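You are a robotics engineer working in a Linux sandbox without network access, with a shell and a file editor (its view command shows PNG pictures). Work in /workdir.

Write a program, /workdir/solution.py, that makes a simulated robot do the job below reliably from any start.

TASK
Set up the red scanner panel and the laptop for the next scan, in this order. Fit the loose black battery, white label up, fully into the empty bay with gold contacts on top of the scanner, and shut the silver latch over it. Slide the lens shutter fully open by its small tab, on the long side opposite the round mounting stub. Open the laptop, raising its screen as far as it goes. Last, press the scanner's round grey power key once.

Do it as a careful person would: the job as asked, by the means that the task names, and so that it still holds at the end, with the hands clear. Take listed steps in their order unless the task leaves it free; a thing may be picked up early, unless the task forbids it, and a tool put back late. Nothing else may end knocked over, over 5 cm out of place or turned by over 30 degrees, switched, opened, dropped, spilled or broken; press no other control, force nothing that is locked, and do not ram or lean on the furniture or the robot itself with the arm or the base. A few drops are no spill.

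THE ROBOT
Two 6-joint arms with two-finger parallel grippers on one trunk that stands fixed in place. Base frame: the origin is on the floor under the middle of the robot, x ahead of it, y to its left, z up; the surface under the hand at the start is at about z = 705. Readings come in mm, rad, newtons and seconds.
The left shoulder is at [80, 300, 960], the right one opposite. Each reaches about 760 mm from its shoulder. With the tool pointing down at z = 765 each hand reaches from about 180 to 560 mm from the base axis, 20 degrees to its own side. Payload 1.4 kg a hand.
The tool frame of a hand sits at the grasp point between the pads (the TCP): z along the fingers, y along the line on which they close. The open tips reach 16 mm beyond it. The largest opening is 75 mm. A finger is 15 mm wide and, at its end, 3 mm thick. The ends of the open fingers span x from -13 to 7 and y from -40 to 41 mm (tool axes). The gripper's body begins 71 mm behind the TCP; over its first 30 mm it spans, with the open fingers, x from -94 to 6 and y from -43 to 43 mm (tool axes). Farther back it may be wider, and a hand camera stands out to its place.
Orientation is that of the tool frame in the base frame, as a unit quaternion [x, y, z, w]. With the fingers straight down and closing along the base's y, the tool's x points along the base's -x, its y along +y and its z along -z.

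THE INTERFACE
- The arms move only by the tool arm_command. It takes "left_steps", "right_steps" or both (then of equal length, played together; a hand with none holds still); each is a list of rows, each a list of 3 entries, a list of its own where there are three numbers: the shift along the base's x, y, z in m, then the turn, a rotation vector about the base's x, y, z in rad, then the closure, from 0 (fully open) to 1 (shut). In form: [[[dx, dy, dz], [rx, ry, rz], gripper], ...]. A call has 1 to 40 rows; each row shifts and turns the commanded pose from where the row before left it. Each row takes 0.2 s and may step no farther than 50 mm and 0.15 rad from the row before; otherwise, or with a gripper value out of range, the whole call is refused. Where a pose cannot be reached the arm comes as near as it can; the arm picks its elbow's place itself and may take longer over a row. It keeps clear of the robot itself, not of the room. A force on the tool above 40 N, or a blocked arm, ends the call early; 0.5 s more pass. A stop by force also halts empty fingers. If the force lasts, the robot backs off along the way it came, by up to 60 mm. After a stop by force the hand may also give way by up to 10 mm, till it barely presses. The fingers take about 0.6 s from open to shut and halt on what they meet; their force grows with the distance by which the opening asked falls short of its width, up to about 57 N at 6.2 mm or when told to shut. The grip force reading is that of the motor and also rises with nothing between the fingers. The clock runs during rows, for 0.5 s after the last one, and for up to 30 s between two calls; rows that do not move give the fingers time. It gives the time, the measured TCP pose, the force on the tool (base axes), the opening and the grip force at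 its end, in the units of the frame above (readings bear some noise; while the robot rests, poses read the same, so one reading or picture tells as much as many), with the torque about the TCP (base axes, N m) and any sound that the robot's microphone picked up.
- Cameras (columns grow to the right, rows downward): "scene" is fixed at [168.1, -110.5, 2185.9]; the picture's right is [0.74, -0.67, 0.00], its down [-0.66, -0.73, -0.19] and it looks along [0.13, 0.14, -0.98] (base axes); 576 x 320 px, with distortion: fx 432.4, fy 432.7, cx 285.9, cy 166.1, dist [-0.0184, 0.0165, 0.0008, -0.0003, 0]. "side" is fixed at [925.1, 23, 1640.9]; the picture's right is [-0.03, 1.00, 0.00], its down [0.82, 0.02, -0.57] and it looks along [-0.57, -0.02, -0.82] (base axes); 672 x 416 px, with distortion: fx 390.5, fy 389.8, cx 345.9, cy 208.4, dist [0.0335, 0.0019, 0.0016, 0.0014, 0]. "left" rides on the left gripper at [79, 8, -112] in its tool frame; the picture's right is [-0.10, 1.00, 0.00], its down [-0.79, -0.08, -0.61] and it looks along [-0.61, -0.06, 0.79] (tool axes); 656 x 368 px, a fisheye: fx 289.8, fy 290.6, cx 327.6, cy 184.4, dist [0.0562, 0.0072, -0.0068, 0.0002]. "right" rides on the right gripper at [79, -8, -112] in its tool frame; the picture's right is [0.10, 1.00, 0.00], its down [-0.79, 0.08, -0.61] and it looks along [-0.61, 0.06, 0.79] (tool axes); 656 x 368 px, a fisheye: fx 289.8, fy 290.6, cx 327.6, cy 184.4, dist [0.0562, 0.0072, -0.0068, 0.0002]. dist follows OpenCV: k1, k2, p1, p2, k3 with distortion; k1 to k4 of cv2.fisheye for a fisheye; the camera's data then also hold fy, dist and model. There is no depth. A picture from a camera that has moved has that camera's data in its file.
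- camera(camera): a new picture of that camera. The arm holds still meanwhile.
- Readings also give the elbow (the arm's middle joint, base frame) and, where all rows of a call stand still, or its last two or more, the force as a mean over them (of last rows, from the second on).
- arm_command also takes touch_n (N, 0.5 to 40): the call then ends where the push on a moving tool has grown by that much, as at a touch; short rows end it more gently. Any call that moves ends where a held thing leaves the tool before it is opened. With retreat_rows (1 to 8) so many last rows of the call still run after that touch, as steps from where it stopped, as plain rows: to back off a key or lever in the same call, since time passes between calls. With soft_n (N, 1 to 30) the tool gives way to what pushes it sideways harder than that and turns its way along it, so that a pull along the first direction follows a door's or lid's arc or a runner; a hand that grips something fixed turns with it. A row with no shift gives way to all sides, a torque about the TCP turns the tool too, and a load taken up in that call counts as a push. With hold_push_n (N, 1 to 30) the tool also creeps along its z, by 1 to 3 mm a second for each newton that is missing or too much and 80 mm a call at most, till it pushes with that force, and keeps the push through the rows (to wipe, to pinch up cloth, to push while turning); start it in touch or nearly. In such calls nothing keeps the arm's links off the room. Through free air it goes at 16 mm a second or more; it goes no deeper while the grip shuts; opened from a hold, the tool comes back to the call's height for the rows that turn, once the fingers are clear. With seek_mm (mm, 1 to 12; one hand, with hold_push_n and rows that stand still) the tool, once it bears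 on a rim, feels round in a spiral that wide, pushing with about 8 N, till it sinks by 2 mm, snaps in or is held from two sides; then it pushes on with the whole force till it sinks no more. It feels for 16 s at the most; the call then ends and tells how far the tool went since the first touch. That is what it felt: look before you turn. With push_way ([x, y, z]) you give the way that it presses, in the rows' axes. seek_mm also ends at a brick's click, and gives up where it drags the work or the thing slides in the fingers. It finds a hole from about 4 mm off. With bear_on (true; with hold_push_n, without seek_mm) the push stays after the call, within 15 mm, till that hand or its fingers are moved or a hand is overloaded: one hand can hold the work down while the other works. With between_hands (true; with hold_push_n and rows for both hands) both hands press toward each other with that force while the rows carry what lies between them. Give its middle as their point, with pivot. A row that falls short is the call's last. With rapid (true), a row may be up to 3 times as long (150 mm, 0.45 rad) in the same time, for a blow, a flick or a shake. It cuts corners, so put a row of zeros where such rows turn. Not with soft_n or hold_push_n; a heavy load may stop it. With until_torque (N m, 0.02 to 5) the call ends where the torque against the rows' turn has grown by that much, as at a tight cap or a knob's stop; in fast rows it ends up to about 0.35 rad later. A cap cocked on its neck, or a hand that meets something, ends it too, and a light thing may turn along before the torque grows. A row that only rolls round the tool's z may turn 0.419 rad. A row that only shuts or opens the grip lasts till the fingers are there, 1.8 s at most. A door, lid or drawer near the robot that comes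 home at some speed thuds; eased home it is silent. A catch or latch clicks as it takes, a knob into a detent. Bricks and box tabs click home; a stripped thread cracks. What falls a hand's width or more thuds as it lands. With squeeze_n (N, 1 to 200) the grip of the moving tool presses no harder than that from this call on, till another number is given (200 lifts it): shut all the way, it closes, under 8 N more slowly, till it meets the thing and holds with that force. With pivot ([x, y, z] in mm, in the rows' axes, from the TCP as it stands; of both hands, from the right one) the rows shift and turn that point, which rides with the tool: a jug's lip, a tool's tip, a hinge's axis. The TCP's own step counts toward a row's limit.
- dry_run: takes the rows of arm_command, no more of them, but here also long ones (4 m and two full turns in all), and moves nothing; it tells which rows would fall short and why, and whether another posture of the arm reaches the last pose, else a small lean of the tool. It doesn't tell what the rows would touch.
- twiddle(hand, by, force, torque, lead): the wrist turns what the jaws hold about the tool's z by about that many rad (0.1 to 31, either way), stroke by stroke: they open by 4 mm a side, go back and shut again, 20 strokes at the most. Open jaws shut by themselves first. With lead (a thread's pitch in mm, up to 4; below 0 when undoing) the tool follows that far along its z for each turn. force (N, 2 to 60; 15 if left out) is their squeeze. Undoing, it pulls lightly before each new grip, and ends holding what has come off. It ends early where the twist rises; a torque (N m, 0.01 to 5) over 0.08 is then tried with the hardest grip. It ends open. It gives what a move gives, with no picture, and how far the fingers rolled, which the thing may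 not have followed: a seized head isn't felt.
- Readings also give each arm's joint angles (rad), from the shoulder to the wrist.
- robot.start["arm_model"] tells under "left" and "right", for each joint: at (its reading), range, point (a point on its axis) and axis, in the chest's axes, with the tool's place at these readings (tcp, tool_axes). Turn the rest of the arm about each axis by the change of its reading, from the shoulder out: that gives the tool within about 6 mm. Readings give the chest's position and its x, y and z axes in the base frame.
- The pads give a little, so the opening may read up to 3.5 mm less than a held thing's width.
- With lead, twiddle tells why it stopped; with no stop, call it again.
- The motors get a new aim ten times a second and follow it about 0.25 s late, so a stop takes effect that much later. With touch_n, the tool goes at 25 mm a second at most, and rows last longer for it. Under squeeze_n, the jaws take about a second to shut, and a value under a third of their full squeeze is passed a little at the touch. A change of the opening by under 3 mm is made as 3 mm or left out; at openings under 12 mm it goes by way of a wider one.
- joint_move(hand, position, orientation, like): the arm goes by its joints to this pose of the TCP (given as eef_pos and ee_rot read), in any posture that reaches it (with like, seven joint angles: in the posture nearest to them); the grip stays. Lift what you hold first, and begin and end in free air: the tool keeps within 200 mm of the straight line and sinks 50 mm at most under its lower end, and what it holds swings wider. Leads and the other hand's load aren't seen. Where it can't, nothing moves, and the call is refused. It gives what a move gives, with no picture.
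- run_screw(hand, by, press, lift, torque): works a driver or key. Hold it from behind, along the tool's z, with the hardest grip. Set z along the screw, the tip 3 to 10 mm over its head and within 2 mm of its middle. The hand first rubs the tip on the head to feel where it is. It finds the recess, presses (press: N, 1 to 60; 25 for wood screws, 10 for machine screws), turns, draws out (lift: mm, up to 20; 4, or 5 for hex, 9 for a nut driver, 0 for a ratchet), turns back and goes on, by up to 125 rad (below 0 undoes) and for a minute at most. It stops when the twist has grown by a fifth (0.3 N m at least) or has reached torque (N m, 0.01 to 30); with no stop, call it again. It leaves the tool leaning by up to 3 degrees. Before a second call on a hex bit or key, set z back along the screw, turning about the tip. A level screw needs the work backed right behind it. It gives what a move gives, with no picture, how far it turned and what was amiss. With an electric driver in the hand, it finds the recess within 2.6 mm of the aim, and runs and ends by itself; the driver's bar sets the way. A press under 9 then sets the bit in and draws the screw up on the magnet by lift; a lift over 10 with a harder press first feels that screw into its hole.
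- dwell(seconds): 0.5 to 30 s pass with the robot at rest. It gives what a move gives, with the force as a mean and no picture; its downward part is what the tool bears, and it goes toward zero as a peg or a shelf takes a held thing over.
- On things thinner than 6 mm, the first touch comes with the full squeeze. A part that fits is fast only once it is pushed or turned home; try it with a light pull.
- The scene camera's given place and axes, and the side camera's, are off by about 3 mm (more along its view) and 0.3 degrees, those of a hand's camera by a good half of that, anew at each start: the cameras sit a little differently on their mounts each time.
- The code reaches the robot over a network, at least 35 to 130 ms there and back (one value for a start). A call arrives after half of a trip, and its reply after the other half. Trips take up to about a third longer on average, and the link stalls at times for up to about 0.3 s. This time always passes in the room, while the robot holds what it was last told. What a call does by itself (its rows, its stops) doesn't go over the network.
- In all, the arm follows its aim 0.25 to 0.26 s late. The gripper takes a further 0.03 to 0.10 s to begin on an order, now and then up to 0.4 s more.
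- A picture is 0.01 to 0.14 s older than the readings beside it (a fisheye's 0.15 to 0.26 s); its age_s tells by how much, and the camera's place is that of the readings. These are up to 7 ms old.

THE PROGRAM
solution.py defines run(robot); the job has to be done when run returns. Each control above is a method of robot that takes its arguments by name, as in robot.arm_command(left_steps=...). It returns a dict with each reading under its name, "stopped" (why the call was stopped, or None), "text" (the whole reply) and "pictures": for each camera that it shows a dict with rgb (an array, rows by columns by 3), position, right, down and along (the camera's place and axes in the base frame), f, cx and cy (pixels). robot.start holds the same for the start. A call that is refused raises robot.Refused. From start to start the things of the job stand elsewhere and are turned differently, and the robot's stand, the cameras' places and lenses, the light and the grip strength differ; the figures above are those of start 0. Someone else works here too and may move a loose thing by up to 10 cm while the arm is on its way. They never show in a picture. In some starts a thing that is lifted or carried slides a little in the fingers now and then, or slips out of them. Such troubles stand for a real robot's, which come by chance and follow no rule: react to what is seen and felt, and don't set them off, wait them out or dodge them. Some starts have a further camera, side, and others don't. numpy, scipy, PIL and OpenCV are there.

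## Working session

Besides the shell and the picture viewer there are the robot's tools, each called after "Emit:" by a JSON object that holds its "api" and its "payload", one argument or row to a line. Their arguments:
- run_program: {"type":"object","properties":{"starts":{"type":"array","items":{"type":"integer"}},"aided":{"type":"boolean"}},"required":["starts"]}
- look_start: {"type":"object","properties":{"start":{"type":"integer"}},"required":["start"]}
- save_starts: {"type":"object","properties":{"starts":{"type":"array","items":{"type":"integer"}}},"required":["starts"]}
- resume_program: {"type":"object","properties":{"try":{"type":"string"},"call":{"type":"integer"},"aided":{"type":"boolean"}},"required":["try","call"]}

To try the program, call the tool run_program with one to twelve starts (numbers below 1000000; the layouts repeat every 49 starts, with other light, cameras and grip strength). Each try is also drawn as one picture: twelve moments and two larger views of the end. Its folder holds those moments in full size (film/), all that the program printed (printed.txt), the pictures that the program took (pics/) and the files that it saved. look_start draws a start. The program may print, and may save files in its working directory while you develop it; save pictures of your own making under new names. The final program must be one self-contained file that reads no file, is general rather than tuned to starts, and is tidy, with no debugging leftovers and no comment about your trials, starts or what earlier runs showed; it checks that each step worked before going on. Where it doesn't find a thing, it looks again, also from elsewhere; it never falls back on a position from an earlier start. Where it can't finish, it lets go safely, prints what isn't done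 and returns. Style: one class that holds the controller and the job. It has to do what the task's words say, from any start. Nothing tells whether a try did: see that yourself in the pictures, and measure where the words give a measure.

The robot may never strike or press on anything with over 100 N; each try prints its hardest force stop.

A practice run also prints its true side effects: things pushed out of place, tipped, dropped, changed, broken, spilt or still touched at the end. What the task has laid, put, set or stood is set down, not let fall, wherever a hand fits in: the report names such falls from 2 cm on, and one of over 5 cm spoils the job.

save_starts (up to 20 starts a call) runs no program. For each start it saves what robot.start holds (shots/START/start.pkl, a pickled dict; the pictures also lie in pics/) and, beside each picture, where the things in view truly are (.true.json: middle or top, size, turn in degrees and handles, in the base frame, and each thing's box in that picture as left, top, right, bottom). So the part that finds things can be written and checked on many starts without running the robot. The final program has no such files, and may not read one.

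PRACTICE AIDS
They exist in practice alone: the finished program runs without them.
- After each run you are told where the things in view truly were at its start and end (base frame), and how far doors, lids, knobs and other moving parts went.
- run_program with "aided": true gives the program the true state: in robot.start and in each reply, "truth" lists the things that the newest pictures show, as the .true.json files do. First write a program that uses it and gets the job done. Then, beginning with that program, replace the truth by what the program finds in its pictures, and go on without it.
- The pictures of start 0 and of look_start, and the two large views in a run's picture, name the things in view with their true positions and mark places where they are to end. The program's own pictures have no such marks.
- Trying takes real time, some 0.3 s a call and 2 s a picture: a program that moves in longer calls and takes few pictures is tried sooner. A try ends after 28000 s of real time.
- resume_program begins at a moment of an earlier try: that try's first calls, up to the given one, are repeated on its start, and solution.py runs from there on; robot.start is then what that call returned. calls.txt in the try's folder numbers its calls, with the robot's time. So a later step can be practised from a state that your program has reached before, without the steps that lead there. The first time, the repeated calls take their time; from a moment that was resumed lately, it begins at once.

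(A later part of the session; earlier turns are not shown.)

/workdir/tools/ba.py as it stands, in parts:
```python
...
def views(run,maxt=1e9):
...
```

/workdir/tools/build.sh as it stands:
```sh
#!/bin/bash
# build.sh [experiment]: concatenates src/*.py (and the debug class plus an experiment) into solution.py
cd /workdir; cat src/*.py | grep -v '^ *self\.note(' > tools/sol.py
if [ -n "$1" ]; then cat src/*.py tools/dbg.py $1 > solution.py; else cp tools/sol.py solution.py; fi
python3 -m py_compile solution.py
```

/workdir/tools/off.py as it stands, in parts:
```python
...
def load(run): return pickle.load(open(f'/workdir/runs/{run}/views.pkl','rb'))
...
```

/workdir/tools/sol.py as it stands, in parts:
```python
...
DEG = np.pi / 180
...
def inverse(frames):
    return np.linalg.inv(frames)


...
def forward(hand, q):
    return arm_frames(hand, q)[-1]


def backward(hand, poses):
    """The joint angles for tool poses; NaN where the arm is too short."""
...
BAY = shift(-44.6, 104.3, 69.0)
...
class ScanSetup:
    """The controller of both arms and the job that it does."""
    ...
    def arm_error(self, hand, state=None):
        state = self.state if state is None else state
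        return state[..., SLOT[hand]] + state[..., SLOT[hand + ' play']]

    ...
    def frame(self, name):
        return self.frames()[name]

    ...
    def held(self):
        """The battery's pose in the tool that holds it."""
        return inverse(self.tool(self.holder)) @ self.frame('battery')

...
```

Emit:
{"api": "run_program", "payload": {
  "starts": [436,333,265,255,302,375,415,399],
  "aided": true
}}

```text
start 436: the program ran to its end; ended at 237 s after 196 calls; force stops 0; side effects: battery is still touched; picture: runs/060_start436/film.png
truly, at the start (base frame, mm): red scanner panel middle [325.0, -85.0, 755.0], turned -24.0 degrees; battery latch middle [335.0, -32.0, 811.0], turned to 90.0 degrees (shut 0.0, open 90.0); lens shutter middle [435.0, -148.0, 742.0], slid to 0.0 (shut 0.0, open 34.0); laptop lid middle [737.0, 90.0, 815.0], turned to 30.0 degrees (shut 0.0, open 110.0); scanner power key middle [240.0, -181.0, 775.0], slid to -0.0 (shut 0.0, open 2.0); scanner scan key middle [256.0, -145.0, 775.0], slid to -0.0 (shut 0.0, open 2.0); battery pack middle [300.0, 150.0, 720.0], turned -90.0 degrees; laptop space key middle [698.0, 146.0, 738.0], slid to -0.0 (shut 0.0, open 2.0); laptop middle [714.0, 118.0, 725.0], turned -87.0 degrees; laptop cord middle [616.0, 381.0, 540.0]; laptop escape key middle [788.0, 266.0, 738.0], slid to -0.0 (shut 0.0, open 2.0)
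truly, at the end (base frame, mm): red scanner panel middle [324.0, -85.0, 755.0], turned -23.0 degrees; battery latch middle [334.0, -32.0, 811.0], turned to 90.0 degrees (shut 0.0, open 90.0); lens shutter middle [434.0, -147.0, 742.0], slid to 0.0 (shut 0.0, open 34.0); laptop lid middle [737.0, 90.0, 815.0], turned to 30.0 degrees (shut 0.0, open 110.0); scanner power key middle [240.0, -181.0, 775.0], slid to -0.0 (shut 0.0, open 2.0); battery pack middle [327.0, 27.0, 818.0], turned -23.0 degrees; scanner scan key middle [256.0, -145.0, 775.0], slid to -0.0 (shut 0.0, open 2.0); laptop space key middle [698.0, 146.0, 738.0], slid to -0.0 (shut 0.0, open 2.0); laptop middle [714.0, 118.0, 725.0], turned -87.0 degrees; laptop enter key middle [742.0, 10.0, 738.0], slid to -0.0 (shut 0.0, open 2.0)
truly, parts that move: battery latch turns from 0 (shut) to 90 (open) degrees: 90 at the start, 89.9 to 90 on the way, 90 at the end; lens shutter slides from 0 (shut) to 34 (open) mm: 0 at the start, 0 to 0 on the way, 0 at the end; laptop lid turns from 0 (shut) to 110 (open) degrees: 30 at the start, 30 to 30 on the way, 30 at the end; scanner power key slides from 0 (shut) to 2 (open) mm: -0 at the start, -0 to -0 on the way, -0 at the end; scanner scan key slides from 0 (shut) to 2 (open) mm: -0 at the start, -0 to -0 on the way, -0 at the end; laptop space key slides from 0 (shut) to 2 (open) mm: -0 at the start, -0 to -0 on the way, -0 at the end; laptop escape key slides from 0 (shut) to 2 (open) mm: -0 at the start, -0 to -0 on the way, -0 at the end; laptop enter key slides from 0 (shut) to 2 (open) mm: -0 at the start, -0 to -0 on the way, -0 at the end

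start 333: the program ran to its end; ended at 238 s after 204 calls; force stops 0; side effects: battery is still touched; picture: runs/060_start333/film.png
truly, at the start (base frame, mm): red scanner panel middle [462.0, 59.0, 755.0], turned 103.0 degrees; battery latch middle [413.0, 36.0, 811.0], turned to 90.0 degrees (shut 0.0, open 90.0); lens shutter middle [447.0, 184.0, 742.0], slid to 0.0 (shut 0.0, open 34.0); laptop lid middle [563.0, 549.0, 815.0], turned to 30.0 degrees (shut 0.0, open 110.0); scanner power key middle [590.0, 47.0, 775.0], slid to -0.0 (shut 0.0, open 2.0); battery pack middle [212.0, 283.0, 720.0], turned -45.0 degrees; laptop space key middle [497.0, 561.0, 738.0], slid to -0.0 (shut 0.0, open 2.0); laptop middle [527.0, 553.0, 725.0], turned -42.0 degrees; scanner scan key middle [551.0, 38.0, 775.0], slid to -0.0 (shut 0.0, open 2.0); laptop enter key middle [624.0, 496.0, 738.0], slid to -0.0 (shut 0.0, open 2.0); laptop escape key middle [475.0, 710.0, 738.0], slid to -0.0 (shut 0.0, open 2.0)
truly, at the end (base frame, mm): red scanner panel middle [461.0, 59.0, 755.0], turned 103.0 degrees; battery latch middle [412.0, 36.0, 811.0], turned to 90.0 degrees (shut 0.0, open 90.0); lens shutter middle [446.0, 185.0, 742.0], slid to 0.0 (shut 0.0, open 34.0); laptop lid middle [563.0, 549.0, 815.0], turned to 30.0 degrees (shut 0.0, open 110.0); scanner power key middle [588.0, 47.0, 775.0], slid to -0.0 (shut 0.0, open 2.0); battery pack middle [370.0, -4.0, 803.0], turned 103.0 degrees; scanner scan key middle [549.0, 38.0, 775.0], slid to -0.0 (shut 0.0, open 2.0)
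truly, parts that move: battery latch turns from 0 (shut) to 90 (open) degrees: 90 at the start, 90 to 90 on the way, 90 at the end; lens shutter slides from 0 (shut) to 34 (open) mm: 0 at the start, 0 to 0 on the way, 0 at the end; laptop lid turns from 0 (shut) to 110 (open) degrees: 30 at the start, 30 to 30 on the way, 30 at the end; scanner power key slides from 0 (shut) to 2 (open) mm: -0 at the start, -0 to -0 on the way, -0 at the end; laptop space key slides from 0 (shut) to 2 (open) mm: -0 at the start, -0 to -0 on the way, -0 at the end; scanner scan key slides from 0 (shut) to 2 (open) mm: -0 at the start, -0 to -0 on the way, -0 at the end; laptop enter key slides from 0 (shut) to 2 (open) mm: -0 at the start, -0 to -0 on the way, -0 at the end; laptop escape key slides from 0 (shut) to 2 (open) mm: -0 at the start, -0 to -0 on the way, -0 at the end

start 265: the program ran to its end; ended at 480 s after 395 calls; force stops 0; side effects: battery is still touched; picture: runs/060_start265/film.png
truly, at the start (base frame, mm): red scanner panel middle [371.0, -200.0, 755.0], turned 157.0 degrees; battery latch middle [361.0, -253.0, 811.0], turned to 90.0 degrees (shut 0.0, open 90.0); lens shutter middle [261.0, -138.0, 742.0], slid to 0.0 (shut 0.0, open 34.0); laptop lid middle [737.0, 140.0, 815.0], turned to 30.0 degrees (shut 0.0, open 110.0); scanner power key middle [456.0, -103.0, 775.0], slid to -0.0 (shut 0.0, open 2.0); scanner scan key middle [440.0, -140.0, 775.0], slid to -0.0 (shut 0.0, open 2.0); battery pack middle [300.0, 200.0, 720.0], turned -90.0 degrees; laptop space key middle [698.0, 196.0, 738.0], slid to -0.0 (shut 0.0, open 2.0); laptop middle [714.0, 168.0, 725.0], turned -87.0 degrees; laptop escape key middle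 [788.0, 316.0, 738.0], slid to -0.0 (shut 0.0, open 2.0); laptop cord middle [616.0, 431.0, 540.0]; laptop plug middle [660.0, 402.0, 550.0], turned 180.0 degrees; laptop enter key middle [742.0, 60.0, 738.0], slid to -0.0 (shut 0.0, open 2.0)
truly, at the end (base frame, mm): red scanner panel middle [367.0, -202.0, 755.0], turned 155.0 degrees; battery latch middle [356.0, -255.0, 811.0], turned to 90.0 degrees (shut 0.0, open 90.0); lens shutter middle [258.0, -138.0, 742.0], slid to 0.0 (shut 0.0, open 34.0); laptop lid middle [737.0, 140.0, 815.0], turned to 30.0 degrees (shut 0.0, open 110.0); scanner power key middle [453.0, -107.0, 775.0], slid to -0.0 (shut 0.0, open 2.0); battery pack middle [363.0, -313.0, 806.0], turned 153.0 degrees; scanner scan key middle [437.0, -144.0, 775.0], slid to -0.0 (shut 0.0, open 2.0)
truly, parts that move: battery latch turns from 0 (shut) to 90 (open) degrees: 90 at the start, 89.5 to 90 on the way, 90 at the end; lens shutter slides from 0 (shut) to 34 (open) mm: 0 at the start, 0 to 0 on the way, 0 at the end; laptop lid turns from 0 (shut) to 110 (open) degrees: 30 at the start, 30 to 30 on the way, 30 at the end; scanner power key slides from 0 (shut) to 2 (open) mm: -0 at the start, -0 to -0 on the way, -0 at the end; scanner scan key slides from 0 (shut) to 2 (open) mm: -0 at the start, -0 to -0 on the way, -0 at the end; laptop space key slides from 0 (shut) to 2 (open) mm: -0 at the start, -0 to -0 on the way, -0 at the end; laptop escape key slides from 0 (shut) to 2 (open) mm: -0 at the start, -0 to -0 on the way, -0 at the end; laptop enter key slides from 0 (shut) to 2 (open) mm: -0 at the start, -0 to -0 on the way, -0 at the end

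start 255: the program ran to its end; ended at 288 s after 211 calls; force stops 0; side effects: battery is still touched; picture: runs/060_start255/film.png
truly, at the start (base frame, mm): red scanner panel middle [375.0, 6.0, 755.0], turned 0.0 degrees; battery latch middle [363.0, 59.0, 811.0], turned to 90.0 degrees (shut 0.0, open 90.0); lens shutter middle [500.0, -7.0, 742.0], slid to 0.0 (shut 0.0, open 34.0); laptop lid middle [737.0, 140.0, 815.0], turned to 30.0 degrees (shut 0.0, open 110.0); scanner power key middle [335.0, -116.0, 775.0], slid to -0.0 (shut 0.0, open 2.0); battery pack middle [300.0, 200.0, 720.0], turned -90.0 degrees; scanner scan key middle [335.0, -76.0, 775.0], slid to -0.0 (shut 0.0, open 2.0); laptop space key middle [698.0, 196.0, 738.0], slid to -0.0 (shut 0.0, open 2.0); laptop middle [714.0, 168.0, 725.0], turned -87.0 degrees; laptop cord middle [616.0, 431.0, 540.0]; laptop enter key middle [742.0, 60.0, 738.0], slid to -0.0 (shut 0.0, open 2.0)
truly, at the end (base frame, mm): red scanner panel middle [374.0, 6.0, 755.0], turned 0.0 degrees; battery latch middle [362.0, 58.0, 811.0], turned to 90.0 degrees (shut 0.0, open 90.0); lens shutter middle [500.0, -7.0, 742.0], slid to 0.0 (shut 0.0, open 34.0); laptop lid middle [737.0, 140.0, 815.0], turned to 30.0 degrees (shut 0.0, open 110.0); scanner power key middle [335.0, -116.0, 775.0], slid to -0.0 (shut 0.0, open 2.0); battery pack middle [327.0, 113.0, 802.0], turned 0.0 degrees; scanner scan key middle [335.0, -76.0, 775.0], slid to -0.0 (shut 0.0, open 2.0); laptop space key middle [698.0, 196.0, 738.0], slid to -0.0 (shut 0.0, open 2.0); laptop middle [714.0, 168.0, 725.0], turned -87.0 degrees; laptop enter key middle [742.0, 60.0, 738.0], slid to -0.0 (shut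 0.0, open 2.0)
truly, parts that move: battery latch turns from 0 (shut) to 90 (open) degrees: 90 at the start, 90 to 90 on the way, 90 at the end; lens shutter slides from 0 (shut) to 34 (open) mm: 0 at the start, 0 to 0 on the way, 0 at the end; laptop lid turns from 0 (shut) to 110 (open) degrees: 30 at the start, 30 to 30 on the way, 30 at the end; scanner power key slides from 0 (shut) to 2 (open) mm: -0 at the start, -0 to -0 on the way, -0 at the end; scanner scan key slides from 0 (shut) to 2 (open) mm: -0 at the start, -0 to -0 on the way, -0 at the end; laptop space key slides from 0 (shut) to 2 (open) mm: -0 at the start, -0 to -0 on the way, -0 at the end; laptop enter key slides from 0 (shut) to 2 (open) mm: -0 at the start, -0 to -0 on the way, -0 at the end; laptop power key slides from 0 (shut) to 2 (open) mm: -0 at the start, -0 to -0 on the way, -0 at the end

start 302: the program ran to its end; ended at 349 s after 272 calls; force stops 0; side effects: none; picture: runs/060_start302/film.png
truly, at the start (base frame, mm): red scanner panel middle [630.0, -183.0, 755.0], turned 77.0 degrees; battery latch middle [576.0, -183.0, 811.0], turned to 90.0 degrees (shut 0.0, open 90.0); lens shutter middle [670.0, -63.0, 742.0], slid to 0.0 (shut 0.0, open 34.0); laptop lid middle [410.0, 287.0, 815.0], turned to 30.0 degrees (shut 0.0, open 110.0); scanner power key middle [740.0, -248.0, 775.0], slid to -0.0 (shut 0.0, open 2.0); laptop space key middle [354.0, 248.0, 738.0], slid to -0.0 (shut 0.0, open 2.0); laptop middle [382.0, 264.0, 725.0], turned 3.0 degrees; laptop enter key middle [490.0, 292.0, 738.0], slid to -0.0 (shut 0.0, open 2.0); battery pack middle [350.0, -150.0, 720.0], turned 0.0 degrees; laptop power key middle [584.0, 384.0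, 738.0], slid to -0.0 (shut 0.0, open 2.0); keyboard enter key middle [481.0, 575.0, 807.0], slid to -0.0 (shut 0.0, open 2.0); keyboard middle [407.0, 588.0, 798.0], turned 0.0 degrees; scanner scan key middle [701.0, -239.0, 775.0], slid to -0.0 (shut 0.0, open 2.0); computer mouse middle [651.0, 563.0, 802.0], turned 8.0 degrees; monitor middle [461.0, 769.0, 1022.0], turned -10.0 degrees; mouse cord middle [640.0, 667.0, 788.0]
truly, at the end (base frame, mm): red scanner panel middle [632.0, -187.0, 755.0], turned 79.0 degrees; battery latch middle [578.0, -188.0, 811.0], turned to 90.0 degrees (shut 0.0, open 90.0); lens shutter middle [670.0, -66.0, 742.0], slid to 0.0 (shut 0.0, open 34.0); laptop lid middle [410.0, 287.0, 815.0], turned to 30.0 degrees (shut 0.0, open 110.0); scanner power key middle [744.0, -249.0, 775.0], slid to -0.0 (shut 0.0, open 2.0); keyboard middle [407.0, 588.0, 798.0], turned 0.0 degrees; monitor middle [461.0, 769.0, 1022.0], turned -10.0 degrees; keyboard enter key middle [481.0, 575.0, 807.0], slid to -0.0 (shut 0.0, open 2.0); laptop middle [382.0, 264.0, 725.0], turned 3.0 degrees
truly, parts that move: battery latch turns from 0 (shut) to 90 (open) degrees: 90 at the start, 90 to 90 on the way, 90 at the end; lens shutter slides from 0 (shut) to 34 (open) mm: 0 at the start, 0 to 0 on the way, 0 at the end; laptop lid turns from 0 (shut) to 110 (open) degrees: 30 at the start, 30 to 30 on the way, 30 at the end; scanner power key slides from 0 (shut) to 2 (open) mm: -0 at the start, -0 to -0 on the way, -0 at the end; laptop space key slides from 0 (shut) to 2 (open) mm: -0 at the start, -0 to -0 on the way, -0 at the end; laptop enter key slides from 0 (shut) to 2 (open) mm: -0 at the start, -0 to -0 on the way, -0 at the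 end; laptop power key slides from 0 (shut) to 2 (open) mm: -0 at the start, -0 to -0 on the way, -0 at the end; keyboard enter key slides from 0 (shut) to 2 (open) mm: -0 at the start, -0 to -0 on the way, -0 at the end

start 375: the program ran to its end; ended at 275 s after 212 calls; force stops 0; side effects: battery is still touched; picture: runs/060_start375/film.png
truly, at the start (base frame, mm): red scanner panel middle [436.0, 154.0, 755.0], turned -150.0 degrees; battery latch middle [473.0, 115.0, 811.0], turned to 90.0 degrees (shut 0.0, open 90.0); lens shutter middle [321.0, 102.0, 742.0], slid to 0.0 (shut 0.0, open 34.0); laptop lid middle [563.0, 620.0, 815.0], turned to 30.0 degrees (shut 0.0, open 110.0); scanner power key middle [409.0, 279.0, 775.0], slid to -0.0 (shut 0.0, open 2.0); scanner scan key middle [429.0, 245.0, 775.0], slid to -0.0 (shut 0.0, open 2.0); battery pack middle [212.0, 354.0, 720.0], turned -45.0 degrees; laptop space key middle [497.0, 632.0, 738.0], slid to -0.0 (shut 0.0, open 2.0); laptop middle [527.0, 624.0, 725.0], turned -42.0 degrees; laptop enter key middle [624.0, 567.0, 738.0], slid to -0.0 (shut 0.0, open 2.0)
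truly, at the end (base frame, mm): red scanner panel middle [436.0, 154.0, 755.0], turned -150.0 degrees; battery latch middle [473.0, 115.0, 811.0], turned to 90.0 degrees (shut 0.0, open 90.0); lens shutter middle [321.0, 102.0, 742.0], slid to 0.0 (shut 0.0, open 34.0); laptop lid middle [563.0, 620.0, 815.0], turned to 30.0 degrees (shut 0.0, open 110.0); scanner power key middle [409.0, 279.0, 775.0], slid to -0.0 (shut 0.0, open 2.0); battery pack middle [526.0, 86.0, 815.0], turned -150.0 degrees; scanner scan key middle [429.0, 245.0, 775.0], slid to -0.0 (shut 0.0, open 2.0)
truly, parts that move: battery latch turns from 0 (shut) to 90 (open) degrees: 90 at the start, 89.9 to 90 on the way, 90 at the end; lens shutter slides from 0 (shut) to 34 (open) mm: 0 at the start, 0 to 0 on the way, 0 at the end; laptop lid turns from 0 (shut) to 110 (open) degrees: 30 at the start, 30 to 30 on the way, 30 at the end; scanner power key slides from 0 (shut) to 2 (open) mm: -0 at the start, -0 to -0 on the way, -0 at the end; scanner scan key slides from 0 (shut) to 2 (open) mm: -0 at the start, -0 to -0 on the way, -0 at the end; laptop space key slides from 0 (shut) to 2 (open) mm: -0 at the start, -0 to -0 on the way, -0 at the end; laptop enter key slides from 0 (shut) to 2 (open) mm: -0 at the start, -0 to -0 on the way, -0 at the end

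start 415: the program ran to its end; ended at 237 s after 198 calls; force stops 0; side effects: battery is still touched; picture: runs/060_start415/film.png
truly, at the start (base frame, mm): red scanner panel middle [328.0, -100.0, 755.0], turned -34.0 degrees; battery latch middle [347.0, -49.0, 811.0], turned to 90.0 degrees (shut 0.0, open 90.0); lens shutter middle [426.0, -180.0, 742.0], slid to 0.0 (shut 0.0, open 34.0); laptop lid middle [737.0, 140.0, 815.0], turned to 30.0 degrees (shut 0.0, open 110.0); scanner power key middle [228.0, -179.0, 775.0], slid to -0.0 (shut 0.0, open 2.0); battery pack middle [300.0, 200.0, 720.0], turned -90.0 degrees; scanner scan key middle [250.0, -146.0, 775.0], slid to -0.0 (shut 0.0, open 2.0); laptop space key middle [698.0, 196.0, 738.0], slid to -0.0 (shut 0.0, open 2.0); laptop middle [714.0, 168.0, 725.0], turned -87.0 degrees; laptop cord middle [616.0, 431.0, 540.0]
truly, at the end (base frame, mm): red scanner panel middle [326.0, -100.0, 755.0], turned -33.0 degrees; battery latch middle [345.0, -49.0, 811.0], turned to 90.0 degrees (shut 0.0, open 90.0); lens shutter middle [425.0, -179.0, 742.0], slid to 0.0 (shut 0.0, open 34.0); laptop lid middle [737.0, 140.0, 815.0], turned to 30.0 degrees (shut 0.0, open 110.0); scanner power key middle [227.0, -181.0, 775.0], slid to -0.0 (shut 0.0, open 2.0); battery pack middle [346.0, 13.0, 828.0], turned -32.0 degrees; scanner scan key middle [249.0, -147.0, 775.0], slid to -0.0 (shut 0.0, open 2.0); laptop middle [714.0, 168.0, 725.0], turned -87.0 degrees; laptop space key middle [698.0, 196.0, 738.0], slid to -0.0 (shut 0.0, open 2.0); laptop enter key middle [742.0, 60.0, 738.0], slid to -0.0 (shut 0.0, open 2.0)
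truly, parts that move: battery latch turns from 0 (shut) to 90 (open) degrees: 90 at the start, 90 to 90 on the way, 90 at the end; lens shutter slides from 0 (shut) to 34 (open) mm: 0 at the start, 0 to 0 on the way, 0 at the end; laptop lid turns from 0 (shut) to 110 (open) degrees: 30 at the start, 30 to 30 on the way, 30 at the end; scanner power key slides from 0 (shut) to 2 (open) mm: -0 at the start, -0 to -0 on the way, -0 at the end; scanner scan key slides from 0 (shut) to 2 (open) mm: -0 at the start, -0 to -0 on the way, -0 at the end; laptop space key slides from 0 (shut) to 2 (open) mm: -0 at the start, -0 to -0 on the way, -0 at the end; laptop enter key slides from 0 (shut) to 2 (open) mm: -0 at the start, -0 to -0 on the way, -0 at the end

start 399: the program ran to its end; ended at 289 s after 221 calls; force stops 0; side effects: battery is still touched; picture: runs/060_start399/film.png
truly, at the start (base frame, mm): red scanner panel middle [321.0, -169.0, 755.0], turned -9.0 degrees; battery latch middle [318.0, -115.0, 811.0], turned to 90.0 degrees (shut 0.0, open 90.0); lens shutter middle [443.0, -203.0, 742.0], slid to 0.0 (shut 0.0, open 34.0); laptop lid middle [687.0, 140.0, 815.0], turned to 30.0 degrees (shut 0.0, open 110.0); scanner power key middle [262.0, -283.0, 775.0], slid to -0.0 (shut 0.0, open 2.0); scanner scan key middle [268.0, -243.0, 775.0], slid to -0.0 (shut 0.0, open 2.0); battery pack middle [250.0, 200.0, 720.0], turned -90.0 degrees; laptop space key middle [648.0, 196.0, 738.0], slid to -0.0 (shut 0.0, open 2.0); laptop middle [664.0, 168.0, 725.0], turned -87.0 degrees; laptop escape key middle [738.0, 316.0, 738.0], slid to -0.0 (shut 0.0, open 2.0); laptop enter key middle [692.0, 60.0, 738.0], slid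 to -0.0 (shut 0.0, open 2.0); laptop cord middle [566.0, 431.0, 540.0]
truly, at the end (base frame, mm): red scanner panel middle [319.0, -170.0, 755.0], turned -9.0 degrees; battery latch middle [315.0, -117.0, 811.0], turned to 90.0 degrees (shut 0.0, open 90.0); lens shutter middle [441.0, -203.0, 742.0], slid to 0.0 (shut 0.0, open 34.0); laptop lid middle [687.0, 140.0, 815.0], turned to 30.0 degrees (shut 0.0, open 110.0); scanner power key middle [261.0, -285.0, 775.0], slid to -0.0 (shut 0.0, open 2.0); battery pack middle [291.0, -60.0, 800.0], turned -9.0 degrees; scanner scan key middle [267.0, -245.0, 775.0], slid to -0.0 (shut 0.0, open 2.0); laptop middle [664.0, 168.0, 725.0], turned -87.0 degrees
truly, parts that move: battery latch turns from 0 (shut) to 90 (open) degrees: 90 at the start, 90 to 90 on the way, 90 at the end; lens shutter slides from 0 (shut) to 34 (open) mm: 0 at the start, 0 to 0 on the way, 0 at the end; laptop lid turns from 0 (shut) to 110 (open) degrees: 30 at the start, 30 to 30 on the way, 30 at the end; scanner power key slides from 0 (shut) to 2 (open) mm: -0 at the start, -0 to -0 on the way, -0 at the end; scanner scan key slides from 0 (shut) to 2 (open) mm: -0 at the start, -0 to -0 on the way, -0 at the end; laptop space key slides from 0 (shut) to 2 (open) mm: -0 at the start, -0 to -0 on the way, -0 at the end; laptop escape key slides from 0 (shut) to 2 (open) mm: -0 at the start, -0 to -0 on the way, -0 at the end; laptop enter key slides from 0 (shut) to 2 (open) mm: -0 at the start, -0 to -0 on the way, -0 at the end
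```

```bash
cd /workdir && for s in 436 333 265 255 302 375 415 399; do echo == $s; grep -E '^(T .*--|SUM|side|Trace|  File|[A-Za-z]*Error)' runs/060_start$s/printed.txt; done
```

```text
== 436
side -1 [15.9 19.2] eye [-52.  57. 256.] soft [8.4 4.6 2.6]
T old [0. 0. 0.] -- [3.8 4.2 7.4 3.7 -6.9] [3.8 4.2 7.4 3.7 -6.9] [3.7 -2.5 7.5 -0.8 -1.0] [4.2 -1.9 8.0 -0.8 -1.1]
T old [-0.5  0.6  0.4] -- [2.6 5.4 8.3 4.0 -6.7] [2.6 5.4 8.3 4.0 -6.7] [3.6 -1.9 8.1 -0.6 -0.8] [3.4 -1.1 8.6 -0.4 -0.8]
SUM force .....
SUM pos .....
SUM old X.X
== 333
side -1 [ 9.5 14. ] eye [-41.  83. 264.] soft [7.6 4.6 3.9]
T force [0. 0. 0.] -- [1.8 -4.5 13.0 -4.4 -6.8] [-2.9 1.2 10.9 -4.5 -6.9] [-0.8 -3.9 5.7 -2.2 -0.1] [-2.0 -2.7 6.7 -2.3 -0.2]
T pos [0. 0. 0.] -- [1.8 -4.5 9.3 -4.2 -6.7] [1.8 -4.5 9.3 -4.2 -6.7] [-0.4 -2.7 5.1 -2.2 -0.5] [-1.9 -1.9 6.0 -1.9 -0.6]
T force [-1.3  0.9  0.4] -- [1.9 -4.3 12.1 -4.5 -6.9] [-4.6 2.3 9.0 -4.1 -7.1] [-2.1 -2.6 4.6 -2.1 -0.2] [-1.6 -2.9 5.3 -2.0 0.0]
T pos [-1.3  0.9  0.4] -- [1.2 -2.0 12.0 -4.3 -6.8] [1.2 -2.0 12.0 -4.3 -6.8] [-1.7 -3.0 5.4 -2.1 -0.4] [-1.6 -3.0 5.9 -2.1 -0.5]
T force [-0.5  0.6  0.4] -- [1.7 -3.7 11.7 -4.4 -6.7] [-3.4 2.9 8.6 -4.3 -7.4] [-1.4 -2.0 4.4 -2.5 -0.5] [-1.6 -2.0 5.4 -2.2 -0.4]
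T pos [-0.5  0.6  0.4] -- [2.5 -4.4 12.3 -4.6 -7.1] [2.5 -4.4 12.3 -4.6 -7.1] [-1.1 -4.8 5.2 -2.4 -0.1] [-1.7 -3.7 6.0 -2.3 -0.2]
T old [-0.5  0.6  0.4] -- [1.1 2.2 11.5 3.2 -6.5] [1.1 2.2 11.5 3.2 -6.5] [-2.9 -5.2 5.4 -2.7 0.4] [-1.7 -4.8 5.7 -2.6 0.2]
T force [0.3 0.  0.5] -- [3.9 -4.4 15.6 -5.0 -7.1] [-3.2 0.9 12.9 -4.9 -6.8] [-0.7 -5.0 9.3 -4.2 -0.5] [-2.0 -4.9 7.3 -2.6 -0.6]
T pos [0.3 0.  0.5] -- [1.3 -4.6 13.4 -4.9 -6.8] [1.3 -4.6 13.4 -4.9 -6.8] [-1.6 -4.0 6.0 -2.3 0.3] [-2.3 -2.7 6.9 -1.9 0.1]
T force [-0.7 -0.2 -0.5] -- [1.4 -5.5 13.1 -4.7 -6.7] [-3.3 -0.9 11.7 -5.4 -7.7] [-0.8 -6.1 6.0 -3.1 -0.1] [-2.0 -4.9 6.8 -3.0 -0.1]
T pos [-0.7 -0.2 -0.5] -- [0.7 -4.7 12.5 -4.6 -6.6] [0.7 -4.7 12.5 -4.6 -6.6] [-1.3 -5.4 6.0 -3.1 -0.1] [-2.2 -4.5 7.0 -2.9 -0.3]
SUM force XXXXX
SUM pos XXXXX
SUM old ..X
== 265
side -1 [15.9 19.2] eye [-45.  51. 261.] soft [8.4 4.  2.1]
T old [0. 0. 0.] -- [3.8 3.5 5.7 3.9 -7.2] [3.8 3.5 5.7 3.9 -7.2] [-3.0 -2.1 2.6 -1.5 0.6] [-1.7 -3.0 2.7 -1.9 0.4]
T pos [-1.3  0.9  0.4] -- [3.9 -1.9 5.9 -3.7 -7.3] [3.9 -1.9 5.9 -3.7 -7.3] [-1.4 -1.8 0.7 -1.5 -0.0] [0.1 -0.5 0.1 -1.4 -0.8]
T old [-1.3  0.9  0.4] -- [1.9 6.0 6.9 4.0 -6.8] [1.9 6.0 6.9 4.0 -6.8] [-0.4 -0.0 0.1 -0.7 -0.6] [-0.4 0.4 -1.0 -1.3 -0.9]
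T pos [-0.5  0.6  0.4] -- [4.0 -1.2 7.8 -3.5 -7.1] [4.0 -1.2 7.8 -3.5 -7.1] [0.1 -1.6 -0.5 -1.4 -0.2] [0.2 -0.1 -0.2 -1.0 -0.8]
T old [-0.5  0.6  0.4] -- [0.8 4.4 7.1 4.0 -6.5] [0.8 4.4 7.1 4.0 -6.5] [-0.9 0.6 0.0 -0.3 -0.5] [-0.3 0.9 -0.8 -1.1 -0.6]
T force [0.3 0.  0.5] -- [2.1 -5.5 15.7 -5.5 -6.7] [-9.6 -3.3 13.2 -5.8 -5.4] [-9.2 -4.8 7.3 -2.7 1.2] [-9.8 -9.0 12.4 -15.8 1.1]
T pos [0.3 0.  0.5] -- [1.1 -5.6 16.2 -5.4 -6.5] [1.1 -5.6 16.2 -5.4 -6.5] [-2.4 -2.8 7.7 -1.5 0.8] [-2.5 -7.1 12.9 -16.3 0.8]
SUM force ...X
SUM pos .XXX
SUM old XXX
side -1 [15.9 19.2] eye [-45.  51. 266.] soft [8.4 4.  2. ]
T old [0. 0. 0.] -- [3.4 4.1 6.6 4.1 -7.0] [3.4 4.1 6.6 4.1 -7.0] [-0.1 -0.5 7.0 -0.5 -0.2] [1.6 -0.5 7.6 -0.1 -0.8]
T pos [-0.5  0.6  0.4] -- [2.4 -3.0 11.3 -4.2 -6.9] [2.4 -3.0 11.3 -4.2 -6.9] [0.4 -4.0 8.8 -2.1 -0.6] [1.7 -4.5 11.7 -0.8 -0.5]
T pos [0.3 0.  0.5] -- [1.8 -4.6 12.7 -4.7 -6.7] [1.8 -4.6 12.7 -4.7 -6.7] [-0.6 -9.5 11.9 -4.4 -0.0] [1.5 -8.7 13.7 -3.8 -0.5]
T pos [-0.7 -0.2 -0.5] -- [-0.2 -6.8 13.6 -5.3 -6.4] [-0.2 -6.8 13.6 -5.3 -6.4] [-2.4 -6.6 11.4 -4.0 -0.4] [-1.0 -6.1 14.4 -3.3 -1.2]
SUM force .....
SUM pos ..XXX
SUM old X..
== 255
side -1 [15.9 19.2] eye [-51. 196. 240.] soft [7.3 6.4 1.8]
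T pos [0. 0. 0.] -- [2.6 -2.1 8.7 -3.8 -6.9] [2.6 -2.1 8.7 -3.8 -6.9] [2.8 -1.1 7.6 0.3 -1.2] [3.5 -1.2 8.2 0.1 -1.2]
T old [0. 0. 0.] -- [2.6 4.2 8.0 4.1 -6.7] [2.6 4.2 8.0 4.1 -6.7] [1.6 -0.9 6.7 -0.2 -0.9] [1.4 -2.0 7.8 -0.4 -1.1]
SUM force .....
SUM pos X....
SUM old X..
== 302
side -1 [13.7 19.2] eye [-47. 190. 250.] soft [6.4 7.5 3.2]
SUM force ..
SUM pos ..
SUM old .
side -1 [12.1 19.2] eye [-51. 183. 242.] soft [6.3 7.4 3.2]
T pos [-1.3  0.9  0.4] -- [2.6 -0.8 10.3 -3.7 -6.9] [2.6 -0.8 10.3 -3.7 -6.9] [-2.1 6.0 6.0 0.8 0.2] [-3.8 10.2 6.7 0.7 -0.1]
SUM force ..
SUM pos .X
SUM old .
side -1 [12.3 19.2] eye [-48. 182. 255.] soft [6.4 7.3 3.2]
SUM force .
SUM pos .
== 375
side 1 [15.9 15.3] eye [-47.  -7. 218.] soft [7.4 7.4 4.2]
SUM force .....
SUM pos .....
SUM old ...
== 415
side -1 [15.9 19.2] eye [-51.  60. 261.] soft [8.1 4.8 2.8]
SUM force .....
SUM pos .....
SUM old ...
== 399
side -1 [15.9 19.2] eye [-47. 189. 251.] soft [6.6 7.2 2.8]
T force [0.3 0.  0.5] -- [2.5 -2.0 6.3 -3.8 -6.8] [-4.7 1.3 6.3 -4.0 -6.2] [-1.3 1.3 -1.0 0.5 0.4] [-1.5 0.0 -0.4 0.2 -0.2]
T pos [0.3 0.  0.5] -- [4.1 -4.2 9.1 -3.9 -7.1] [4.1 -4.2 9.1 -3.9 -7.1] [-0.7 1.9 -1.1 0.3 0.1] [-1.2 -0.6 -0.6 -0.1 -0.1]
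T force [-0.7 -0.2 -0.5] -- [3.6 -1.4 4.1 -3.8 -6.9] [-4.5 0.8 4.5 -4.0 -6.5] [-0.6 1.5 -1.7 0.6 -0.1] [-1.4 -0.2 -0.5 0.7 -0.5]
T pos [-0.7 -0.2 -0.5] -- [4.2 -3.9 6.7 -3.9 -7.1] [4.2 -3.9 6.7 -3.9 -7.1] [-1.1 1.2 -2.1 0.0 0.0] [-1.4 -0.3 -1.8 -0.2 -0.1]
SUM force ...XX
SUM pos ...XX
SUM old ...
```

```bash
cd /workdir && grep -vE '^\s*$|  see ' runs/060_start333/printed.txt | cut -c1-200 | head -60; ls runs/060_start333 runs/060_start333/pics | head -60
```

```text
pick label left pitch -20 [ 0.  0. 29.] battery at [222.  285.2 705.   -0.    0.  -46.1]
side -1 [ 9.5 14. ] eye [-41.  83. 264.] soft [7.6 4.6 3.9]
T force [0. 0. 0.] -- [1.8 -4.5 13.0 -4.4 -6.8] [-2.9 1.2 10.9 -4.5 -6.9] [-0.8 -3.9 5.7 -2.2 -0.1] [-2.0 -2.7 6.7 -2.3 -0.2]
T pos [0. 0. 0.] -- [1.8 -4.5 9.3 -4.2 -6.7] [1.8 -4.5 9.3 -4.2 -6.7] [-0.4 -2.7 5.1 -2.2 -0.5] [-1.9 -1.9 6.0 -1.9 -0.6]
  HEARD 78.8 snap
T old [0. 0. 0.] OK [2.9 2.9 9.3 3.7 -6.7] [2.9 2.9 9.3 3.7 -6.7] [-1.8 0.0 4.4 0.0 -0.0] [-0.7 1.3 2.5 0.4 0.1]
  HEARD 84.7 pop
T force [-1.3  0.9  0.4] -- [1.9 -4.3 12.1 -4.5 -6.9] [-4.6 2.3 9.0 -4.1 -7.1] [-2.1 -2.6 4.6 -2.1 -0.2] [-1.6 -2.9 5.3 -2.0 0.0]
T pos [-1.3  0.9  0.4] -- [1.2 -2.0 12.0 -4.3 -6.8] [1.2 -2.0 12.0 -4.3 -6.8] [-1.7 -3.0 5.4 -2.1 -0.4] [-1.6 -3.0 5.9 -2.1 -0.5]
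  HEARD 132.8 snap
T old [-1.3  0.9  0.4] OK [1.2 4.2 10.9 3.7 -6.7] [1.2 4.2 10.9 3.7 -6.7] [-1.1 0.0 4.4 -0.4 -0.5] [-0.3 0.5 1.8 -0.4 0.4]
  HEARD 139.1 pop
T force [-0.5  0.6  0.4] -- [1.7 -3.7 11.7 -4.4 -6.7] [-3.4 2.9 8.6 -4.3 -7.4] [-1.4 -2.0 4.4 -2.5 -0.5] [-1.6 -2.0 5.4 -2.2 -0.4]
T pos [-0.5  0.6  0.4] -- [2.5 -4.4 12.3 -4.6 -7.1] [2.5 -4.4 12.3 -4.6 -7.1] [-1.1 -4.8 5.2 -2.4 -0.1] [-1.7 -3.7 6.0 -2.3 -0.2]
T old [-0.5  0.6  0.4] -- [1.1 2.2 11.5 3.2 -6.5] [1.1 2.2 11.5 3.2 -6.5] [-2.9 -5.2 5.4 -2.7 0.4] [-1.7 -4.8 5.7 -2.6 0.2]
T force [0.3 0.  0.5] -- [3.9 -4.4 15.6 -5.0 -7.1] [-3.2 0.9 12.9 -4.9 -6.8] [-0.7 -5.0 9.3 -4.2 -0.5] [-2.0 -4.9 7.3 -2.6 -0.6]
T pos [0.3 0.  0.5] -- [1.3 -4.6 13.4 -4.9 -6.8] [1.3 -4.6 13.4 -4.9 -6.8] [-1.6 -4.0 6.0 -2.3 0.3] [-2.3 -2.7 6.9 -1.9 0.1]
T force [-0.7 -0.2 -0.5] -- [1.4 -5.5 13.1 -4.7 -6.7] [-3.3 -0.9 11.7 -5.4 -7.7] [-0.8 -6.1 6.0 -3.1 -0.1] [-2.0 -4.9 6.8 -3.0 -0.1]
T pos [-0.7 -0.2 -0.5] -- [0.7 -4.7 12.5 -4.6 -6.6] [0.7 -4.7 12.5 -4.6 -6.6] [-1.3 -5.4 6.0 -3.1 -0.1] [-2.2 -4.5 7.0 -2.9 -0.3]
SUM force XXXXX
SUM pos XXXXX
SUM old ..X
runs/060_start333:
calls.pkl
calls.txt
film
film.png
pics
printed.txt
solution.py
views.pkl

runs/060_start333/pics:
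000_left.json
000_left.png
000_right.json
000_right.png
000_scene.json
000_scene.png
000_side.json
000_side.png
001_left.json
001_left.png
004_right.json
004_right.png
008_scene.json
008_scene.png
009_side.json
009_side.png
010_scene.json
010_scene.png
011_side.json
011_side.png
012_scene.json
012_scene.png
013_side.json
013_side.png
015_left.json
015_left.png
018_left.json
018_left.png
021_left.json
021_left.png
028_left.json
028_left.png
038_left.json
038_left.png
041_left.json
041_left.png
043_left.json
043_left.png
052_left.json
052_left.png
057_left.json
057_left.png
065_left.json
065_left.png
071_left.json
071_left.png
081_left.json
081_left.png
089_left.json
```

```bash
cd /workdir && cat tools/py | head -20; cat > /tmp/a.py <<'E'
import pickle
for run,t0,t1 in (('060_start333',88,104),('060_start436',88,104)):
    T=pickle.load(open(f'/workdir/runs/{run}/calls.pkl','rb')); V=pickle.load(open(f'/workdir/runs/{run}/views.pkl','rb'))
    d=[v for v in V if v['readings']['t']>t0][0]
    j=ScanSetup.__new__(ScanSetup); j.__dict__.update({k:x for k,x in d.items() if k!='pic'})
    B=inverse(j.frame('scanner')@BAY); held=j.held(); h=j.holder
    def p(q):
        D=B@forward(h,q+j.arm_error(h))@held
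        return np.r_[D[:3,3],Rotation.from_matrix(D[:3,:3]).as_rotvec()/DEG].round(1)
    print(run)
    for hand,t,aim,read,F,Tq,w in T:
        if t0<t<t1+8:
            q=read if np.ndim(read)==1 else backward(h,read)
            print('%.1f'%t,p(q),'aim',p(aim),((aim-q)/DEG).round(1),(B[:3,:3]@F).round(1))
E
tools/build.sh; tools/py < /tmp/a.py
```

```text
#!/bin/bash
# runs stdin as a python script with tools/ importable and off.* imported
cd /workdir/tools; (echo "from off import *"; cat) | exec python3 - "$@"
060_start333
88.3 [-0.9 -3.6 19.7 -4.  -6.4  0.1] aim [ -5.8 -11.9  30.2  -6.2  -6.1   0.2] [-0.1 -0.1 -1.4  0.3  2.  -0.3] [ 1.7  1.1 -0.6]
89.2 [ 0.3 -2.  18.8 -4.  -6.5  0.3] aim [-0.3 -7.  24.8 -6.1 -7.   0.4] [ 0.1  0.1 -0.7  0.4  2.1  0.1] [0.5 0.3 0.4]
90.2 [ 5.3 -2.2 15.  -4.  -7.6  0.1] aim [ 2.9 -8.8 22.7 -6.  -7.9  0.1] [-0.1  0.  -1.   0.5  1.9 -0.3] [-0.3  0.2 -0.9]
91.3 [ 3.6 -1.6 12.  -4.1 -7.1  0.4] aim [-1.9 -6.8 13.8 -5.5 -6.6  0.5] [-0.   0.6 -1.  -0.7  1.2 -0.1] [3.9 0.8 2.2]
92.5 [ 1.7 -4.3 12.1 -4.5 -6.9  0.4] aim [-2.2 -9.4  9.  -5.4 -6.7  0.1] [-0.2  1.  -0.6 -1.2  0.7 -0.7] [5.  2.7 4.7]
94.8 [-4.8  2.3  9.  -4.1 -7.1 -0.5] aim [-45.3  20.7   4.9  -1.9  -0.8  -3.9] [ 2.2  0.9 -1.9 -4.7 -4.1 -0.9] [ 9.9 -2.   4. ]
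96.4 [-4.7  1.1  4.8 -1.4 -0.  -0.2] aim [-34.9   9.    7.5   0.6   5.4  -3.1] [ 0.6 -0.2 -0.7 -4.1 -4.  -1.6] [-0.7 -0.2  1.7]
98.3 [-2.3 -2.6  4.7 -2.1 -0.2  0.2] aim [-1.9 -5.2 -9.6 -1.3 -0.3  0.3] [-0.6  2.  -0.1 -1.8 -0.8 -0.5] [3.4 3.6 7.5]
100.3 [-2.  -1.3  2.8 -1.6 -0.3  0. ] aim [ 19.3  17.6 -41.5   5.4  -4.3  -0.1] [-0.6  4.3  1.3  0.5 -5.3 -0.3] [ 2.4  4.3 16.5]
102.2 [-0.7 -0.3  1.5 -1.4 -0.4 -0. ] aim [ 42.9  41.9 -68.9  12.1  -8.2  -0. ] [ -0.6   6.7   2.4   2.8 -10.   -0.3] [ 1.5  4.1 24.4]
104.0 [-2.4 -2.8  5.  -2.2  0.1  0.2] aim [-0.7 -0.3  1.5 -1.4 -0.4 -0. ] [ 0.   0.3  0.   0.4 -0.6 -0.2] [-0.7  0.1  1.2]
105.1 [-2.  -3.7  5.5 -2.4  0.2  0.3] aim [-4.4 -9.7 12.5 -4.2 -0.2  0.3] [-0.   0.1 -1.1  0.6  1.7 -0.3] [ 1.   1.2 -0.8]
106.5 [-0.2 -2.8 10.8 -2.1 -0.7  0.2] aim [-4.7 -9.5 29.6 -4.3  0.1  0.3] [-0.  -1.6 -1.1  1.2  1.7 -0.2] [-1.5 -0.6 -4.3]
107.7 [ 4.3  6.5 19.9 -3.9 -7.1  0.1] aim [-0.1  0.9 29.4 -5.9 -7.2  0.3] [ 0.1  0.2 -1.7  1.1  1.9  0.2] [ 3.8  0.9 -1. ]
108.6 [ 0.9  3.3 20.9 -4.1 -6.6  0.4] aim [-1.5 -3.8 29.9 -6.2 -6.9  0.6] [-0.1  0.1 -1.3  0.8  2.1  0. ] [3.5 0.9 0.1]
109.7 [ 2.2 -1.8 14.9 -4.9 -7.3  0.3] aim [ 1.1 -9.5 23.5 -6.8 -7.6  0.1] [-0.3 -0.4 -0.6  0.2  1.8 -0.7] [ 0.9  0.1 -1.2]
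110.7 [ 3.  -3.4 14.7 -4.5 -7.3  0.1] aim [-2.8 -9.9 33.  -6.4 -5.9  0. ] [-0.2 -1.9 -0.6  0.3  1.3 -0.5] [-7.1 -0.8 -3.8]
111.6 [ 1.4 -1.5 17.1 -4.7 -6.9 -0.1] aim [-4.6 -7.4 35.4 -6.9 -5.5  0.3] [ 0.1 -1.6 -0.9  0.5  1.7  0.2] [-2.5 -2.  -3.6]
060_start436
88.8 [-0.8  1.4 -0.9  0.3  0.2 -0.1] aim [-12.7   8.2 -28.8   2.6   2.2   0.2] [ 0.3  3.1  1.9 -2.7  1.9  0.5] [-4.9  3.1 12.4]
90.3 [-1.7  2.5 -2.8  0.8  0.3  0. ] aim [-31.3  24.  -48.6   7.    5.5   0. ] [ 0.2  5.   3.  -1.9  5.1  0.3] [-1.3 -0.4 19.5]
91.7 [-1.1  1.3 -0.7  0.4  0.2  0. ] aim [-1.7  2.5 -2.8  0.8  0.3  0. ] [ 0.   0.2  0.  -0.   0.4 -0. ] [-5.5  0.2  0.4]
92.4 [-1.2  0.3 -0.4  0.3  0.1 -0.1] aim [ 3.5 -4.   0.6 -0.8 -0.6  0.2] [ 0.1  0.2 -0.2 -1.  -0.9  0.4] [-5.5  1.8 -1.6]
93.8 [-2.1  1.3  0.8  0.4  0.5 -0. ] aim [ 3.2 -3.8 18.8 -0.8 -0.7  0.2] [ 0.1 -2.1 -1.   1.6 -1.   0.4] [ -1.9  -0.1 -10.4]
95.0 [-2.8  1.2 24.4  0.7  0.3  0.2] aim [ 2.5 -3.7 32.9 -0.8 -0.7  0.2] [-0.  -0.7 -0.6 -0.  -1.3 -0. ] [-3.4  0.2 -3.4]
96.2 [ 2.   6.9 19.1 -3.5 -6.5  0.2] aim [ 7.2  2.  27.6 -5.4 -8.3 -0.1] [-0.2 -1.   0.4 -1.4 -1.7 -0.2] [ 3.9 -1.2 -3.3]
97.1 [ 1.9  4.6 20.4 -3.8 -6.9  0.5] aim [ 7.  -3.2 29.4 -6.  -8.7  0.1] [ 0.2 -0.9  0.2 -1.4 -1.9  0. ] [ 2.9 -0.5 -2.5]
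98.5 [ 1.7 -5.4 15.5 -4.9 -7.  -0. ] aim [  2.7 -11.9  16.5  -6.8  -7.4  -0.4] [ 0.1  0.3  0.3 -1.3 -1.9  0. ] [-0.6  0.7  0.3]
99.6 [ 2.5 -3.9  8.2 -4.9 -6.9  0. ] aim [ 3.5 -8.9  7.4 -6.6 -7.5 -0. ] [-0.   0.4  0.7 -1.9 -1.6  0.1] [ 0.7 -0.3  2.1]
102.8 [-0.8 -1.1  0.6 -1.4 -0.4  0. ] aim [ 2.5 -8.5 -8.4 -2.2 -1.2 -0.4] [ 0.7  1.6  0.2 -2.9 -0.6  0.4] [-4.4  3.1  5.9]
104.3 [-2.2  0.7 -2.  -0.  -0.  -0. ] aim [-15.4   7.5 -31.    2.4   2.3  -0.3] [ 0.3  3.4  1.8 -2.5  2.   0.1] [-1.1  1.6 14.4]
105.5 [-2.   0.1 -0.3 -0.4 -0.1  0. ] aim [-2.2  0.7 -2.  -0.  -0.  -0. ] [ 0.1  0.2  0.  -0.1  0.3  0. ] [-1.5  0.1 -1. ]
106.2 [-1.8 -0.3 -0.2 -0.5 -0.1  0.1] aim [-0.6 -6.7 -0.1 -2.3 -0.4 -0.2] [ 0.1  0.3  0.2 -1.2 -1.7 -0.1] [-1.3  0.7  0.8]
107.6 [-2.6 -0.1  0.6 -0.4  0.1  0. ] aim [ 2.8 -7.2 20.8 -2.5 -1.2 -0.2] [ 0.1 -2.2 -1.1  1.8 -1.7  0. ] [ -0.1  -1.1 -11.4]
108.8 [-0.3 -0.7 27.8 -0.7 -0.4  0. ] aim [ 2.1 -7.1 35.  -2.5 -1.2 -0.2] [ 0.1 -0.7 -0.1 -0.3 -1.6  0. ] [-0.5 -0.1 -3. ]
110.0 [-2.   2.1 16.3  2.9 -6.3 -0.4] aim [ 2.9 -3.3 23.5  1.9 -7.9 -0.6] [ 0.4 -1.   0.1 -0.9 -0.6  0.2] [ 2.   0.5 -3.8]
111.0 [ 2.   1.7 19.3  3.2 -7.  -0.6] aim [10.3 -3.9 29.2  2.1 -9.2 -0.7] [ 0.3 -1.1 -0.2 -1.1 -0.6  0.1] [-1.   0.6 -4. ]
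```

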